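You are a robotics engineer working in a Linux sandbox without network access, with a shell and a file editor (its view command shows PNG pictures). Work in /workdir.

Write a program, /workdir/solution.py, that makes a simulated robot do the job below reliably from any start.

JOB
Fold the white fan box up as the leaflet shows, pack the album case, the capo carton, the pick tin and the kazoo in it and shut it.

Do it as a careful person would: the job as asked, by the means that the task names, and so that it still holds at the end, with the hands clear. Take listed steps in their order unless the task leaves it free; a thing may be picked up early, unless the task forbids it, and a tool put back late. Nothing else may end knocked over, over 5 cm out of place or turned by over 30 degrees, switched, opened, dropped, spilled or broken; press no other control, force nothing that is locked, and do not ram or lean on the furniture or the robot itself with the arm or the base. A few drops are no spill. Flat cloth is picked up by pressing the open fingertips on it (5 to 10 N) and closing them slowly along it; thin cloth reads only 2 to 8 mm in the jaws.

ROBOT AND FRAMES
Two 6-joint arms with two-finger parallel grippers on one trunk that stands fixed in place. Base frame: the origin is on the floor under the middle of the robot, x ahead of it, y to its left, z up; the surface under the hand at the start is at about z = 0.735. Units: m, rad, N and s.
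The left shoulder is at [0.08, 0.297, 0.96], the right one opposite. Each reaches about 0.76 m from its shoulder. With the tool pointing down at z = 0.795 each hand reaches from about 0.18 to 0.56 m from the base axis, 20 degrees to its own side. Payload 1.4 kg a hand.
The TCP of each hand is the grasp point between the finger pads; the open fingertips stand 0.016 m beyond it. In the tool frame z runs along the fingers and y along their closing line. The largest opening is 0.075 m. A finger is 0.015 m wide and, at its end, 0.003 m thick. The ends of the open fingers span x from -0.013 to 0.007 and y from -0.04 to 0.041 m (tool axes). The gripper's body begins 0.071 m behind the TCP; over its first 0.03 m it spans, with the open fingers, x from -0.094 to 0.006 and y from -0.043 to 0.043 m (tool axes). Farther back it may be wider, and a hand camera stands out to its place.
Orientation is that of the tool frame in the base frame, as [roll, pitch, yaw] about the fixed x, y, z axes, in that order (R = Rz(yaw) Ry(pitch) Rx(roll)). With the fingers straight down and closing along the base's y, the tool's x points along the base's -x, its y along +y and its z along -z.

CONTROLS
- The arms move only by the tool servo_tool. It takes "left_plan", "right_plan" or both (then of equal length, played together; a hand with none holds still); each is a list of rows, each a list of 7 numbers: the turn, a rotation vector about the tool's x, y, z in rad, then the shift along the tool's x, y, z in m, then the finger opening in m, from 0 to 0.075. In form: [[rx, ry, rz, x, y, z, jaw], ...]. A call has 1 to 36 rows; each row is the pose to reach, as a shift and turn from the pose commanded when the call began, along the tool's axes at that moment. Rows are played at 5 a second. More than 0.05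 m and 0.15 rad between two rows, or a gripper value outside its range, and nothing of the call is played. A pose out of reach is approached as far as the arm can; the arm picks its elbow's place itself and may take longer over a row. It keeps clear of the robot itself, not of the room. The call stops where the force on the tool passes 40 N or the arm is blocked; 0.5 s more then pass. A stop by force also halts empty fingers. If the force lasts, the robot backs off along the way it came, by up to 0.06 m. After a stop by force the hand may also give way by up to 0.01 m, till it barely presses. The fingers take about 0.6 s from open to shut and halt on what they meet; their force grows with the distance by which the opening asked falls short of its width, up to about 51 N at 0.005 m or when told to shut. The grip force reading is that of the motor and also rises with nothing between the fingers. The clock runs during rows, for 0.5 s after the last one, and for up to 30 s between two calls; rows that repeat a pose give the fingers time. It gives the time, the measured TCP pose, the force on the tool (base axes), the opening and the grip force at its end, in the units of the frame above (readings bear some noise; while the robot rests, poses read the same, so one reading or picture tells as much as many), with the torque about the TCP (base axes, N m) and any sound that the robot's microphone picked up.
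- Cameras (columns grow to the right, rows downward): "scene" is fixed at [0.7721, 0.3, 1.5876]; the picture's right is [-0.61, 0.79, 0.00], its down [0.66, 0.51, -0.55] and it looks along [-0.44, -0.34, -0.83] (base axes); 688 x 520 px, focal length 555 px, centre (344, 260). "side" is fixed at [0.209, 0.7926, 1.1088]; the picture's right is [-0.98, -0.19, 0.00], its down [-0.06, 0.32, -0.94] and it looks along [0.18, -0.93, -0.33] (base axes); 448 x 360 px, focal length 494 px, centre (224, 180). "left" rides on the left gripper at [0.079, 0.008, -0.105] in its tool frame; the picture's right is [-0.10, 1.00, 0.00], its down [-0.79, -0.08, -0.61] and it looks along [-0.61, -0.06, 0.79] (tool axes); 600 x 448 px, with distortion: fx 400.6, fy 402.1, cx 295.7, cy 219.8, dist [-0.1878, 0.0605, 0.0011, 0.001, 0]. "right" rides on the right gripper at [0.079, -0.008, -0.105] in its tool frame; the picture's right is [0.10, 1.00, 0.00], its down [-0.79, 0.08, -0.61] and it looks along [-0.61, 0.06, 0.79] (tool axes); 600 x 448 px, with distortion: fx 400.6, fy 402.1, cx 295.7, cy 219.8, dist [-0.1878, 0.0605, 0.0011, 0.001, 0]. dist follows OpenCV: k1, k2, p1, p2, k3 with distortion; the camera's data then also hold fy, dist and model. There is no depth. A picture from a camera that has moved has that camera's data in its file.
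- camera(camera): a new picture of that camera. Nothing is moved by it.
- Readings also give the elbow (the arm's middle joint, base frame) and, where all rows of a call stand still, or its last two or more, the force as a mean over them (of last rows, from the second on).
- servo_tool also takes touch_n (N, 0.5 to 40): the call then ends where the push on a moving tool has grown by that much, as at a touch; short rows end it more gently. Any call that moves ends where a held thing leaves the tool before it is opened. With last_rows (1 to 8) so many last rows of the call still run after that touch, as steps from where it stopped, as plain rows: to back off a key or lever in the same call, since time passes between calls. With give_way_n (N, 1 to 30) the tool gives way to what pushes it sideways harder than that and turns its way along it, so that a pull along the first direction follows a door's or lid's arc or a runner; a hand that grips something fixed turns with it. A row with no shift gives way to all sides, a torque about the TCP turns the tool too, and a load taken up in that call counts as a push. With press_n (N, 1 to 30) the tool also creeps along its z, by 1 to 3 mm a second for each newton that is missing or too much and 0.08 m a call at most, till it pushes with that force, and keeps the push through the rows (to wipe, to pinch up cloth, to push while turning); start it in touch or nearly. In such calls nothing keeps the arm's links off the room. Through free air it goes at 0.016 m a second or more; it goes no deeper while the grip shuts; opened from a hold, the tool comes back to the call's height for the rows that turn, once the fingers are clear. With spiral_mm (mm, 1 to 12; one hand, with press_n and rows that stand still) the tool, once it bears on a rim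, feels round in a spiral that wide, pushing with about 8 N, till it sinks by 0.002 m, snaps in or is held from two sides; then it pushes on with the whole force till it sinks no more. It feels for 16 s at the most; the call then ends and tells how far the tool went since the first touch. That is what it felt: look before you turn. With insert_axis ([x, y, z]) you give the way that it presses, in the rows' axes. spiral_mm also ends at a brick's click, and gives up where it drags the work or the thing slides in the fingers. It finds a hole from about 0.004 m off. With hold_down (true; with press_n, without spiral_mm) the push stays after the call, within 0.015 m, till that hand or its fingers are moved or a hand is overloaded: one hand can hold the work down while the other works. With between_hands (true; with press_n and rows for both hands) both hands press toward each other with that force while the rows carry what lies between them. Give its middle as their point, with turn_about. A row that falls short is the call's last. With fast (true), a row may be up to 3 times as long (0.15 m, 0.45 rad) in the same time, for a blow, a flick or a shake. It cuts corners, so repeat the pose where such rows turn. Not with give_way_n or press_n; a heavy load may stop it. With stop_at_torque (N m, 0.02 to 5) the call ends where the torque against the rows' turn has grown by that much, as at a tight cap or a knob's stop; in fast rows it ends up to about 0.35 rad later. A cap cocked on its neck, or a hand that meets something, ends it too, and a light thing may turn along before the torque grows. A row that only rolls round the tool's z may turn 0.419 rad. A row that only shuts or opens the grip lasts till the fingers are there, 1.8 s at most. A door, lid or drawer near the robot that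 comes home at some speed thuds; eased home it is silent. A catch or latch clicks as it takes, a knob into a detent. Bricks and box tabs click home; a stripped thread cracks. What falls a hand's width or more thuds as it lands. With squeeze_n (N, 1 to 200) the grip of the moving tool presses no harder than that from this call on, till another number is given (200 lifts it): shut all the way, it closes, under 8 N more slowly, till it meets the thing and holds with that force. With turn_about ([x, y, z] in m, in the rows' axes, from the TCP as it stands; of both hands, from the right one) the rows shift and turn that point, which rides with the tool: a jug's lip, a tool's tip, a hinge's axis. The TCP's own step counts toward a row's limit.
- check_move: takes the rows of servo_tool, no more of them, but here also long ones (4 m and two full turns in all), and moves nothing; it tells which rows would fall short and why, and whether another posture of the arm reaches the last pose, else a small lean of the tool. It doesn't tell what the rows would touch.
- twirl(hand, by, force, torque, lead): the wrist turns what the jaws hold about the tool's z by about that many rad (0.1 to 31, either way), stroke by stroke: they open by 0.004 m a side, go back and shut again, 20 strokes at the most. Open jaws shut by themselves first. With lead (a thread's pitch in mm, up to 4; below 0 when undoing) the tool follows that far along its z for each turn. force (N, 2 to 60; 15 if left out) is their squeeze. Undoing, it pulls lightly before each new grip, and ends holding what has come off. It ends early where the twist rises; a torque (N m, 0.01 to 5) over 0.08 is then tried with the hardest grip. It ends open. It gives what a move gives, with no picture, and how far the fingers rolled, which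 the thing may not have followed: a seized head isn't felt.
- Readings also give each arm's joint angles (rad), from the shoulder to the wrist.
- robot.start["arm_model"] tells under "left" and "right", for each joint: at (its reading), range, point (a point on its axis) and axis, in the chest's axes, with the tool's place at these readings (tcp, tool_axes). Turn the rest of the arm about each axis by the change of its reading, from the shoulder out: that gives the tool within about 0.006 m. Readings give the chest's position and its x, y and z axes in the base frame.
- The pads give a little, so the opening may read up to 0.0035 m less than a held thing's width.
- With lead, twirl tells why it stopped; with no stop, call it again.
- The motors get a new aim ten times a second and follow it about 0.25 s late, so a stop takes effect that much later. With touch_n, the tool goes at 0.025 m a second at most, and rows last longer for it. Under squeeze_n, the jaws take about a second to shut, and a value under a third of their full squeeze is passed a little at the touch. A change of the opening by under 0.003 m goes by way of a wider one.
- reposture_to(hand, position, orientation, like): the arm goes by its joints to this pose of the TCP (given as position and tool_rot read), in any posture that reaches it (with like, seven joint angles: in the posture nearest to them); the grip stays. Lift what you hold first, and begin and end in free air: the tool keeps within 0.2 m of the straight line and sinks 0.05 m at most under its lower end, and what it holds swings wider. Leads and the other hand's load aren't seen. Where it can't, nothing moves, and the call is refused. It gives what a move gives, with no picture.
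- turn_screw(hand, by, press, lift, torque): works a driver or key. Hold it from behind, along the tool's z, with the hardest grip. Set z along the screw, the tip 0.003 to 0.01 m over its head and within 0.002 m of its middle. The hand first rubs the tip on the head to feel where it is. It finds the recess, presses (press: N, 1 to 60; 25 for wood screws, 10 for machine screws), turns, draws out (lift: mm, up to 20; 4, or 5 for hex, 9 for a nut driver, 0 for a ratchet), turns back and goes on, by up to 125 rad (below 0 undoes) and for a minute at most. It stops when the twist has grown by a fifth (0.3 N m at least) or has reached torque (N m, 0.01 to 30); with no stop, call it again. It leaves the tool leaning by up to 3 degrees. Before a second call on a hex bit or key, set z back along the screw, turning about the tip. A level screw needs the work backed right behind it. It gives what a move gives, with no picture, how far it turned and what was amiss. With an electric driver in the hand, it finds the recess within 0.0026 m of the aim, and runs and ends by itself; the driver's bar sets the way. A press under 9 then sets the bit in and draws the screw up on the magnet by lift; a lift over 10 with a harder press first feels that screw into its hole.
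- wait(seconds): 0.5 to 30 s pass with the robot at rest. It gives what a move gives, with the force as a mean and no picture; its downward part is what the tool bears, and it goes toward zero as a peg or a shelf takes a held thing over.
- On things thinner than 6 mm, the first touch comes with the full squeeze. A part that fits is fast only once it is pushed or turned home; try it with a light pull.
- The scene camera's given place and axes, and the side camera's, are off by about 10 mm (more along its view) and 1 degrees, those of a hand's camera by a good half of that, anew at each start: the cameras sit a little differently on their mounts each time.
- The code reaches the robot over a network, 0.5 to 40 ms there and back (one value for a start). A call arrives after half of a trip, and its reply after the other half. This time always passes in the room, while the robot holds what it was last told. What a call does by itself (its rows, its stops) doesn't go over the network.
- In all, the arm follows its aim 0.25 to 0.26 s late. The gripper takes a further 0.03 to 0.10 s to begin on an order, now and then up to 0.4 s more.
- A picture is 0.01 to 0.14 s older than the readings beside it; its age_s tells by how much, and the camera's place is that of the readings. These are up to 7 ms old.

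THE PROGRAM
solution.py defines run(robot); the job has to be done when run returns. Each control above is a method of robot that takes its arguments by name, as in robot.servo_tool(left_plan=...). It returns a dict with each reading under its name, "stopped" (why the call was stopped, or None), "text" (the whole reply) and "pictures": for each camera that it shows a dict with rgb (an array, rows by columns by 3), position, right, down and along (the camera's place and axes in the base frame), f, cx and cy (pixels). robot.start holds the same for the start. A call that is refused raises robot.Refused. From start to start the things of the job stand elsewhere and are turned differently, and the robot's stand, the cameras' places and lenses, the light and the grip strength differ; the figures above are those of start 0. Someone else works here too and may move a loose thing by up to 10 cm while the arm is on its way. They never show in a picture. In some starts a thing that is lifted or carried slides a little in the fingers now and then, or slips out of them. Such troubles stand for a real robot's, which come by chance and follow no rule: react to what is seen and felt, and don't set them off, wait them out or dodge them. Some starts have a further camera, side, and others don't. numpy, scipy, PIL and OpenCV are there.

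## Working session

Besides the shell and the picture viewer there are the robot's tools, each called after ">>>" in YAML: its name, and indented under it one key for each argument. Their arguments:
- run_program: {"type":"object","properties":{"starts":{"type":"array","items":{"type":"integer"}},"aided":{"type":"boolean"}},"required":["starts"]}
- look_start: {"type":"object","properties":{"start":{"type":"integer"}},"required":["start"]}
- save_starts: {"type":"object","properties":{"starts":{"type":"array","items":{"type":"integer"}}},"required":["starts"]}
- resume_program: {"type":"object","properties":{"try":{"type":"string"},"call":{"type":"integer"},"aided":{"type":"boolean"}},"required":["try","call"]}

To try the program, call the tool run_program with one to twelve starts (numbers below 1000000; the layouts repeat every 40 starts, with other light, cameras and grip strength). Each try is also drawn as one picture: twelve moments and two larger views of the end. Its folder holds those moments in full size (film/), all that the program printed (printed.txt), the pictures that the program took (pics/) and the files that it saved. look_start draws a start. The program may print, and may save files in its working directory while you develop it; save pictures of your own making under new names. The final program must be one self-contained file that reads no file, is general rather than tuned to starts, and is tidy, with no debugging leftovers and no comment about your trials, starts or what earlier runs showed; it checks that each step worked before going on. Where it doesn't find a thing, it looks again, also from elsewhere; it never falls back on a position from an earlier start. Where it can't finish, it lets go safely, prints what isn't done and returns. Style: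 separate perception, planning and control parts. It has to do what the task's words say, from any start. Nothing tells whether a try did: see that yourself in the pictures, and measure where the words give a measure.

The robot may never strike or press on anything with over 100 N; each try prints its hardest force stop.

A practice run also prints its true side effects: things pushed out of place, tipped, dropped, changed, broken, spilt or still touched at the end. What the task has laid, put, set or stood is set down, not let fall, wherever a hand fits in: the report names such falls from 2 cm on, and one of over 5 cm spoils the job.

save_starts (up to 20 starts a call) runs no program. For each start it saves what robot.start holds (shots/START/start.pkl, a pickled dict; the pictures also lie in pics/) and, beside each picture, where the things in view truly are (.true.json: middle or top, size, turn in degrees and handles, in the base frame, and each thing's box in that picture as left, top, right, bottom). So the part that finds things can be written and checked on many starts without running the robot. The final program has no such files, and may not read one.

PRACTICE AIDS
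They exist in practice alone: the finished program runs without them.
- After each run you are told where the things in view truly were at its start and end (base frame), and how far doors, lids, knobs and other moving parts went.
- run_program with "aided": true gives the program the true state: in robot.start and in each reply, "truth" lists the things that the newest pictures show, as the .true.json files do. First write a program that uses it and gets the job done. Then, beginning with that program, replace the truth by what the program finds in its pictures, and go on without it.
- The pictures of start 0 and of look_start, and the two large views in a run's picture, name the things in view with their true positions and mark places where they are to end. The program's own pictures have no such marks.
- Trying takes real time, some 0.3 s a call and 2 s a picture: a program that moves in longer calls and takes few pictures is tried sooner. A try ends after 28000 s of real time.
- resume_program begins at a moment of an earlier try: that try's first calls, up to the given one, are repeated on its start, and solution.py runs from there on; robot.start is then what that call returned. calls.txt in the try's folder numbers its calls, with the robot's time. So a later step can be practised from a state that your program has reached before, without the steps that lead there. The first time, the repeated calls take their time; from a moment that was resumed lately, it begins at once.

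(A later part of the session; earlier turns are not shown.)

```bash
cd /workdir; ls -la . src dev | head -100; wc -l src/* dev/lib.py dev/prim.py
```

```text
.:
total 44
drwxr-xr-x  8 agent agent 4096 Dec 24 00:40 .
drwxr-xr-x 22 root  root  4096 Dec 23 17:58 ..
drwxr-xr-x  4 agent agent 4096 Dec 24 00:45 dev
drwxr-xr-x  2 agent agent 4096 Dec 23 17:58 pics
drwxr-xr-x 63 agent agent 4096 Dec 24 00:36 runs
drwxr-xr-x 42 agent agent 4096 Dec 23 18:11 shots
-rw-r--r--  1 agent agent 1726 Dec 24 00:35 solution.py
drwxr-xr-x  2 agent agent 4096 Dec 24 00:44 src
drwxr-xr-x  3 agent agent 4096 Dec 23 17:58 start0

dev:
total 132
drwxr-xr-x 4 agent agent  4096 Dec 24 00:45 .
drwxr-xr-x 8 agent agent  4096 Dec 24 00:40 ..
drwxr-xr-x 2 agent agent  4096 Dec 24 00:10 __pycache__
-rw-r--r-- 1 agent agent  1567 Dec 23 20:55 coll.py
-rw-r--r-- 1 agent agent  2000 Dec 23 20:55 dry.py
-rw-r--r-- 1 agent agent  4289 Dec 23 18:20 fit0.pkl
-rw-r--r-- 1 agent agent  4995 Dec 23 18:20 fit0.py
-rw-r--r-- 1 agent agent  1911 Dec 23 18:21 fit1.py
-rw-r--r-- 1 agent agent  2416 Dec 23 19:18 kin.py
-rw-r--r-- 1 agent agent  1008 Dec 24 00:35 layouts.py
-rw-r--r-- 1 agent agent  9696 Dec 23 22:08 lib.py
-rw-r--r-- 1 agent agent  1113 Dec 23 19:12 model.py
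-rw-r--r-- 1 agent agent   663 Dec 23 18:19 mont.py
-rw-r--r-- 1 agent agent  1048 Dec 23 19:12 over.py
-rw-r--r-- 1 agent agent   582 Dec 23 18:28 plot.py
-rw-r--r-- 1 agent agent 22747 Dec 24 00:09 prim.py
-rw-r--r-- 1 agent agent  1748 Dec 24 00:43 t_arm.py
-rw-r--r-- 1 agent agent  1904 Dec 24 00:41 t_cal.py
-rw-r--r-- 1 agent agent  1196 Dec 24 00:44 t_fing.py
-rw-r--r-- 1 agent agent  1857 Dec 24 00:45 t_fing2.py
-rw-r--r-- 1 agent agent  1941 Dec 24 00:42 t_geo.py
-rw-r--r-- 1 agent agent   896 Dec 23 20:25 topv.py
drwxr-xr-x 2 agent agent  4096 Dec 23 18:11 v
-rw-r--r-- 1 agent agent  1015 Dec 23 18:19 vis.py

src:
total 56
drwxr-xr-x 2 agent agent  4096 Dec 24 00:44 .
drwxr-xr-x 8 agent agent  4096 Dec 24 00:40 ..
-rw-r--r-- 1 agent agent  4144 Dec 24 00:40 a_geometry.py
-rw-r--r-- 1 agent agent  5867 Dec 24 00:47 b_arm.py
-rw-r--r-- 1 agent agent  5574 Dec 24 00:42 c_box.py
-rw-r--r-- 1 agent agent 21654 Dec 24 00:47 e_vision.py
  135 src/a_geometry.py
  103 src/b_arm.py
  106 src/c_box.py
  435 src/e_vision.py
  168 dev/lib.py
  308 dev/prim.py
 1255 total
```

```bash
cd /workdir; cat src/a_geometry.py src/b_arm.py src/c_box.py
```

```text
"""Folds the white fan box, packs the four goods into it and shuts it.

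Lengths are in mm, forces in N, joint angles in rad and all other angles in degrees.
The box frame has its origin on the table under the middle of the box's base, u (x) toward the far side wall,
v (y) toward the front wall and z up.

Parts: geometry, models (arm, box, goods), perception, planning, control, skills and the job itself.
"""
import itertools
from dataclasses import dataclass, field, replace

import cv2
import numpy as np
from scipy.ndimage import gaussian_filter1d, maximum_filter1d
from scipy.spatial.transform import Rotation

# ======================================================================================================================
# Geometry
# ======================================================================================================================

X, Y, Z = np.eye(3)
TABLE_Z = 735.0


class Unfinished(Exception):
    """A step of the job could not be done."""


def sin(degrees):
    return np.sin(np.radians(degrees))


def cos(degrees):
    return np.cos(np.radians(degrees))


def angle_of(x, y):
    return np.degrees(np.arctan2(y, x))


def wrap(degrees, period=360):
    return (degrees + period / 2) % period - period / 2


def length(vector):
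    return float(np.linalg.norm(vector))


def unit(vector):
    return np.asarray(vector, float) / max(length(vector), 1e-9)


def cross(a, b):
    return np.array([a[1] * b[2] - a[2] * b[1], a[2] * b[0] - a[0] * b[2], a[0] * b[1] - a[1] * b[0]])


def rotation(vector):
    """The matrix of a rotation vector in rad."""
    x, y, z = vector
    size = (x * x + y * y + z * z) ** 0.5
    skew = np.array([[0.0, -z, y], [z, 0.0, -x], [-y, x, 0.0]])
    if size < 1e-9:
        return np.eye(3) + skew
    return np.eye(3) + np.sin(size) / size * skew + (1 - np.cos(size)) / size ** 2 * skew @ skew


def rotation_vector(matrix):
    return Rotation.from_matrix(matrix).as_rotvec()


def turn(axis, degrees):
    return rotation(np.radians(degrees) * np.asarray(axis, float))


def pose(matrix=np.eye(3), position=(0, 0, 0)):
    result = np.eye(4)
    result[:3, :3], result[:3, 3] = matrix, position
    return result


def inverse(frame):
    return pose(frame[:3, :3].T, -frame[:3, :3].T @ frame[:3, 3])


def apply(frame, points):
    return np.asarray(points, float) @ frame[:3, :3].T + frame[:3, 3]


def shifted(frame, shift):
    """The frame moved along the base axes."""
    return pose(frame[:3, :3], frame[:3, 3] + shift)


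def hinged(point, axis, degrees):
    """The motion about an axis through a point."""
    matrix = turn(axis, degrees)
    return pose(matrix, point - matrix @ point)


def on_table(x, y, yaw):
    return pose(turn(Z, yaw), (x, y, TABLE_Z))


def place_of(frame):
    """x, y and yaw of a frame."""
    return np.array([frame[0, 3], frame[1, 3], angle_of(frame[0, 0], frame[1, 0])])


def between(first, second, share):
    step = rotation_vector(first[:3, :3].T @ second[:3, :3])
    return pose(first[:3, :3] @ rotation(share * step), first[:3, 3] + share * (second[:3, 3] - first[:3, 3]))


def separation(first, second):
    """Distance and angle between two poses."""
    trace = np.trace(first[:3, :3].T @ second[:3, :3])
    return length(second[:3, 3] - first[:3, 3]), np.degrees(np.arccos(np.clip((trace - 1) / 2, -1, 1)))


def corners(low, high):
    return np.array(list(itertools.product(*zip(low, high))), float)


def block_distance(points, low, high):
    """Signed distance of points from a block along the axes."""
    outside = np.maximum(np.asarray(low) - points, points - np.asarray(high))
    return np.linalg.norm(np.maximum(outside, 0), axis=-1) + np.minimum(outside.max(-1), 0)


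def block_hides(eye, points, low, high):
    """Which sight lines from the eye to the points pass through a block along the axes."""
    rays = np.where(np.abs(points - eye) < 1e-6, 1e-6, points - eye)
    first, second = (np.asarray(low) - eye) / rays, (np.asarray(high) - eye) / rays
    enter, leave = np.minimum(first, second).max(1), np.maximum(first, second).min(1)
    return (enter < leave) & (enter < 1) & (leave > 0)
from a_geometry import *
# ======================================================================================================================
# Model of the arms
# ======================================================================================================================

HANDS = ("left", "right")
SIDE = {"left": 1.0, "right": -1.0}
OTHER = {"left": "right", "right": "left"}
ARM_BASE = {hand: np.array([60.0, 300.0 * SIDE[hand], 960.0]) for hand in HANDS}
SHOULDER, UPPER_ARM, FOREARM, FOREARM_OFFSET, WRIST = 20.0, 264.0, 245.0, 60.0, 73.7
TOOL_OFFSET = np.array([44.0, 0.0, 166.8])
JOINT_LOW = np.array([-2.583, -1.536, 0.035, -1.536, 0.035, -2.059])
JOINT_HIGH = np.array([3.019, 2.059, 3.054, 1.536, 3.107, 2.059])
WIDEST = 75.0
TIP_Z = 16.0

JOINT_STIFFNESS = np.array([80.0, 80.0, 80.0, 12.0, 12.0, 10.0]) * 1000      # N mm a rad, motor side
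JOINT_FLEX = np.radians([0.02, 0.02, 0.14, 0.14, 0.14, 0.14]) / 1000         # rad a N mm, unseen by the readings

# Blocks that hold the arm's bodies: link, lower corner, upper corner.
ARM_BLOCKS = (
    ("tool", (-94, -50, -100), (6, 50, -71)), ("tool", (-78, -34, -145), (-10, 34, -100)),
    ("tool", (70, -22, -130), (100, 22, -100)), ("roll", (-30, -30, -30), (30, 30, 30)),
    ("wrist", (-75, -30, 40), (-30, 30, 105)), ("wrist", (-30, -35, -30), (30, 35, 40)),
    ("forearm", (-90, -33, 0), (-30, 33, 245)), ("upper arm", (-35, -40, -30), (35, 40, 300)))
MOUNTING_PLATE = ((-120, -420, 793), (178, 420, 857))


class Posture:
    """An arm at given joint angles: the tool's pose, the joints' places and their axes."""

    def __init__(self, hand, joints):
        self.hand, self.joints = hand, joints
        side = SIDE[hand]
        outward = np.array([np.cos(joints[0]), -side * np.sin(joints[0]), 0.0])
        across = cross(Z, outward)
        self.across = across
        self.pitches = np.cumsum(joints[1:4])
        self.along = [np.sin(pitch) * outward + np.cos(pitch) * Z for pitch in self.pitches]
        shoulder = ARM_BASE[hand] + SHOULDER * outward
        elbow = shoulder + UPPER_ARM * self.along[0]
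        wrist = elbow + FOREARM * self.along[1] - FOREARM_OFFSET * cross(across, self.along[1])
        centre = wrist + WRIST * self.along[2]
        swing_axis = -side * cross(across, self.along[2])
        self.unrolled = rotation(swing_axis * (joints[4] - np.pi / 2)) @ self.link_axes(2)
        axes = self.unrolled @ rotation(-side * joints[5] * Z)
        self.tool = pose(axes, centre + axes @ TOOL_OFFSET)
        self.places = np.array([ARM_BASE[hand], shoulder, elbow, wrist, centre, centre])
        self.axes = np.array([-side * Z, across, across, across, swing_axis, -side * axes[:, 2]])

    def link_axes(self, link):
        return np.column_stack([cross(self.across, self.along[link]), self.across, self.along[link]])

    def links(self):
        return {"tool": self.tool, "roll": pose(self.unrolled, self.places[4]),
                "wrist": pose(self.link_axes(2), self.places[3]), "forearm": pose(self.link_axes(1), self.places[2]),
                "upper arm": pose(self.link_axes(0), self.places[1])}

    def jacobian(self):
        """Speed and spin of the TCP for each joint."""
        return np.vstack([np.cross(self.axes, self.tool[:3, 3] - self.places).T, self.axes.T])

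    def weight_torques(self):
        """The torque of the arm's own weight on each joint, in N m."""
        places, forward = self.places, self.tool[:3, 2]
        centres = np.array([(places[1] + places[2]) / 2, (places[2] + places[3]) / 2, (places[3] + places[4]) / 2,
                            places[4] + 20 * forward, places[4] + 80 * forward])
        borne = np.triu(np.ones((6, 6)))[:, 1:] * [1.3, 0.9, 0.45, 0.4, 0.55]
        levers = borne @ centres - borne.sum(1)[:, None] * places
        return 9.81e-3 * (self.axes[:, 1] * levers[:, 0] - self.axes[:, 0] * levers[:, 1])

    def friction_band(self):
        """How far each joint stays behind its command."""
        return np.radians([0.26, 0.17 + 0.08 * abs(self.weight_torques()[1]), 0.55, 0.35, 0.42, 0.46])


def joints_for(hand, tool):
    """Joint angles for a tool pose, and their margin to the limits in rad (below zero: out of reach)."""
    side, axes = SIDE[hand], tool[:3, :3]
    centre = tool[:3, 3] - axes @ TOOL_OFFSET - ARM_BASE[hand]
    heading = np.arctan2(centre[1], centre[0])
    outward = np.array([np.cos(heading), np.sin(heading), 0.0])
    across, forward = cross(Z, outward), axes[:, 2]
    pitch = np.arctan2(forward @ outward, forward[2]) % (2 * np.pi)
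    along = np.sin(pitch) * outward + np.cos(pitch) * Z
    swing = side * np.arcsin(np.clip(forward @ across, -1, 1))
    normal = cross(across, along)
    unrolled = rotation(-side * swing * normal) @ np.column_stack([normal, across, along])
    roll = -side * np.arctan2(axes[:, 0] @ unrolled[:, 1], axes[:, 0] @ unrolled[:, 0])
    wrist = centre - WRIST * along - SHOULDER * outward
    span, forearm = np.hypot(wrist @ outward, wrist[2]), np.hypot(FOREARM, FOREARM_OFFSET)
    cosine = (span ** 2 - UPPER_ARM ** 2 - forearm ** 2) / (2 * UPPER_ARM * forearm)
    bend = np.arccos(np.clip(cosine, -1, 1))
    lift = np.arctan2(wrist @ outward, wrist[2]) - np.arctan2(forearm * np.sin(bend), UPPER_ARM + forearm * np.cos(bend))
    elbow = bend + np.arctan2(FOREARM_OFFSET, FOREARM)
    joints = np.array([-side * heading, lift, elbow, pitch - lift - elbow, np.pi / 2 + swing, roll])
    return joints, min((joints - JOINT_LOW).min(), (JOINT_HIGH - joints).min(), bend - 0.25 - max(0, cosine - 1))


def finger_points(opening, sign):
    """Corners of one finger, a blade that widens from its tip, in the tool frame."""
    return np.array([(x, sign * (opening / 2 + y), z) for z, back, thick in ((16, -8, 3), (-37, -48, 19), (-55, -85, 24))
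                     for x in (6, back) for y in (0, thick)], float)
from a_geometry import *
# ======================================================================================================================
# Model of the box
# ======================================================================================================================

CARD = 2.6
SIDE_CREASE, END_CREASE, EAR_CREASE = 91.5, 81.5, 78.2
LID_CREASE, WING_CREASE, FLAP_CREASE = -135.2, 86.8, -287.8
WALL_HEIGHT = 53.4


@dataclass
class Panel:
    """One stiff part of the blank. Its outline is given as the blank lies flat."""
    name: str
    parent: str
    crease: tuple          # a point on the crease
    outward: tuple         # from the crease into the panel
    outline: list          # counter-clockwise
    creases: tuple = ()    # for each side of the outline that is a crease: its number and the panel that turns on it
    holes: list = field(default_factory=list)

    def __post_init__(self):
        self.outline = np.array(self.outline, float)
        self.pivot = np.array([*self.crease, CARD / 2])
        self.axis = cross(np.array([*self.outward, 0.0]), Z)
        hull = cv2.convexHull(self.outline.astype(np.float32))[:, 0].astype(float)
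        sides = np.roll(hull, -1, 0) - hull
        self.normals = np.column_stack([sides[:, 1], -sides[:, 0]]) / np.linalg.norm(sides, axis=1)[:, None]
        self.limits = (self.normals * hull).sum(1)

    def covers(self, points, margin=0.0):
        return (points[:, :2] @ self.normals.T < self.limits + margin).all(1)

    def mirrored(self, across_u, names):
        """The panel's twin on the other side of the v axis or of the u axis."""
        flip = np.array([-1, 1] if across_u else [1, -1])
        count = len(self.outline)
        return Panel(self.name.replace(*names), self.parent.replace(*names), self.crease * flip, self.outward * flip,
                     (self.outline * flip)[::-1],
                     tuple(((count - 2 - k) % count, name.replace(*names)) for k, name in self.creases))


def symmetric(half):
    """An outline from its half at u > 0."""
    return half + [(-u, v) for u, v in reversed(half)]


def make_panels():
    """The panels, each after the one it hangs on. The base and the back wall both turn on the back crease."""
    slots = [[(a, 72.1), (a, 76.5), (b, 76.5), (b, 72.1)] for a, b in ((32.1, 68.9), (-68.9, -32.1))]
    side = Panel("far wall", "base", (SIDE_CREASE, 0), (1, 0),
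                 [(SIDE_CREASE, -78), (144.7, -78), (144.7, 78), (SIDE_CREASE, 78)],
                 ((0, "far back ear"), (2, "far front ear"), (3, "far wall")))
    front_ear = Panel("far front ear", "far wall", (0, EAR_CREASE), (0, 1),
                      [(94.9, EAR_CREASE), (143, EAR_CREASE), (142.4, 118.7), (132.9, 137.6), (94.9, 137.9)],
                      ((0, "far front ear"),))
    wing = Panel("far wing", "lid", (WING_CREASE, 0), (1, 0),
                 [(WING_CREASE, -280), (131.7, -263), (131.7, -190), (129.2, -184), (122.6, -171.5), (113, -157),
                  (104.7, -148.3), (94, -141.6), (WING_CREASE, -140.8)], ((8, "far wing"),))
    far_half = [side, front_ear, front_ear.mirrored(False, ("front", "back")), wing]
    middle = [
        Panel("base", "", (0, -END_CREASE), (0, 1), symmetric([(SIDE_CREASE, -END_CREASE), (SIDE_CREASE, END_CREASE)]),
              ((0, "far wall"), (1, "front wall"), (2, "near wall"), (3, "back wall")), slots),
        Panel("front wall", "base", (0, END_CREASE), (0, 1), symmetric([(93, END_CREASE), (93, 134.5)]),
              ((1, "wall top"), (3, "front wall"))),
        Panel("wall top", "front wall", (0, 134.5), (0, 1), symmetric([(89, 134.5), (89, 141.5)]),
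              ((1, "inner wall"), (3, "wall top"))),
        Panel("inner wall", "wall top", (0, 141.5), (0, 1),
              symmetric([(89, 141.5), (86, 192), (67, 192), (65, 195), (36, 195), (34, 192)]), ((11, "inner wall"),)),
        Panel("back wall", "", (0, -END_CREASE), (0, -1), symmetric([(91.5, LID_CREASE), (91.5, -END_CREASE)]),
              ((1, "back wall"), (3, "lid"))),
        Panel("lid", "back wall", (0, LID_CREASE), (0, -1), symmetric([(87.5, FLAP_CREASE), (87.5, LID_CREASE)]),
              ((0, "far wing"), (1, "lid"), (2, "near wing"), (3, "flap"))),
        Panel("flap", "lid", (0, FLAP_CREASE), (0, -1), symmetric([(71, -332), (82, FLAP_CREASE)]), ((1, "flap"),))]
    return {panel.name: panel for panel in middle + far_half + [p.mirrored(True, ("far", "near")) for p in far_half]}


PANELS = make_panels()


def panel_frames(box, folds):
    """Where each panel is, for the box frame and the fold angles by name."""
    frames = {"": box}
    for name, panel in PANELS.items():
        frames[name] = frames[panel.parent] @ hinged(panel.pivot, panel.axis, folds.get(name, 0.0))
    del frames[""]
    return frames


def lineage(name):
    """The panels whose folding moves this one."""
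    return [name] + lineage(PANELS[name].parent) if name else []


def outline_samples(outline, spacing):
    """Points along a closed outline, their outward normals and the number of the side of each."""
    points, normals, sides = [], [], []
    for number, (start, end) in enumerate(zip(outline, np.roll(outline, -1, 0))):
        count = int(length(end - start) / spacing)
        direction = unit(end - start)
        for share in (np.arange(count) + 0.5) / max(count, 1):
            points.append([*(start + share * (end - start)), 0])
            normals.append([direction[1], -direction[0], 0])
            sides.append(number)
    return np.array(points), np.array(normals), np.array(sides)
```

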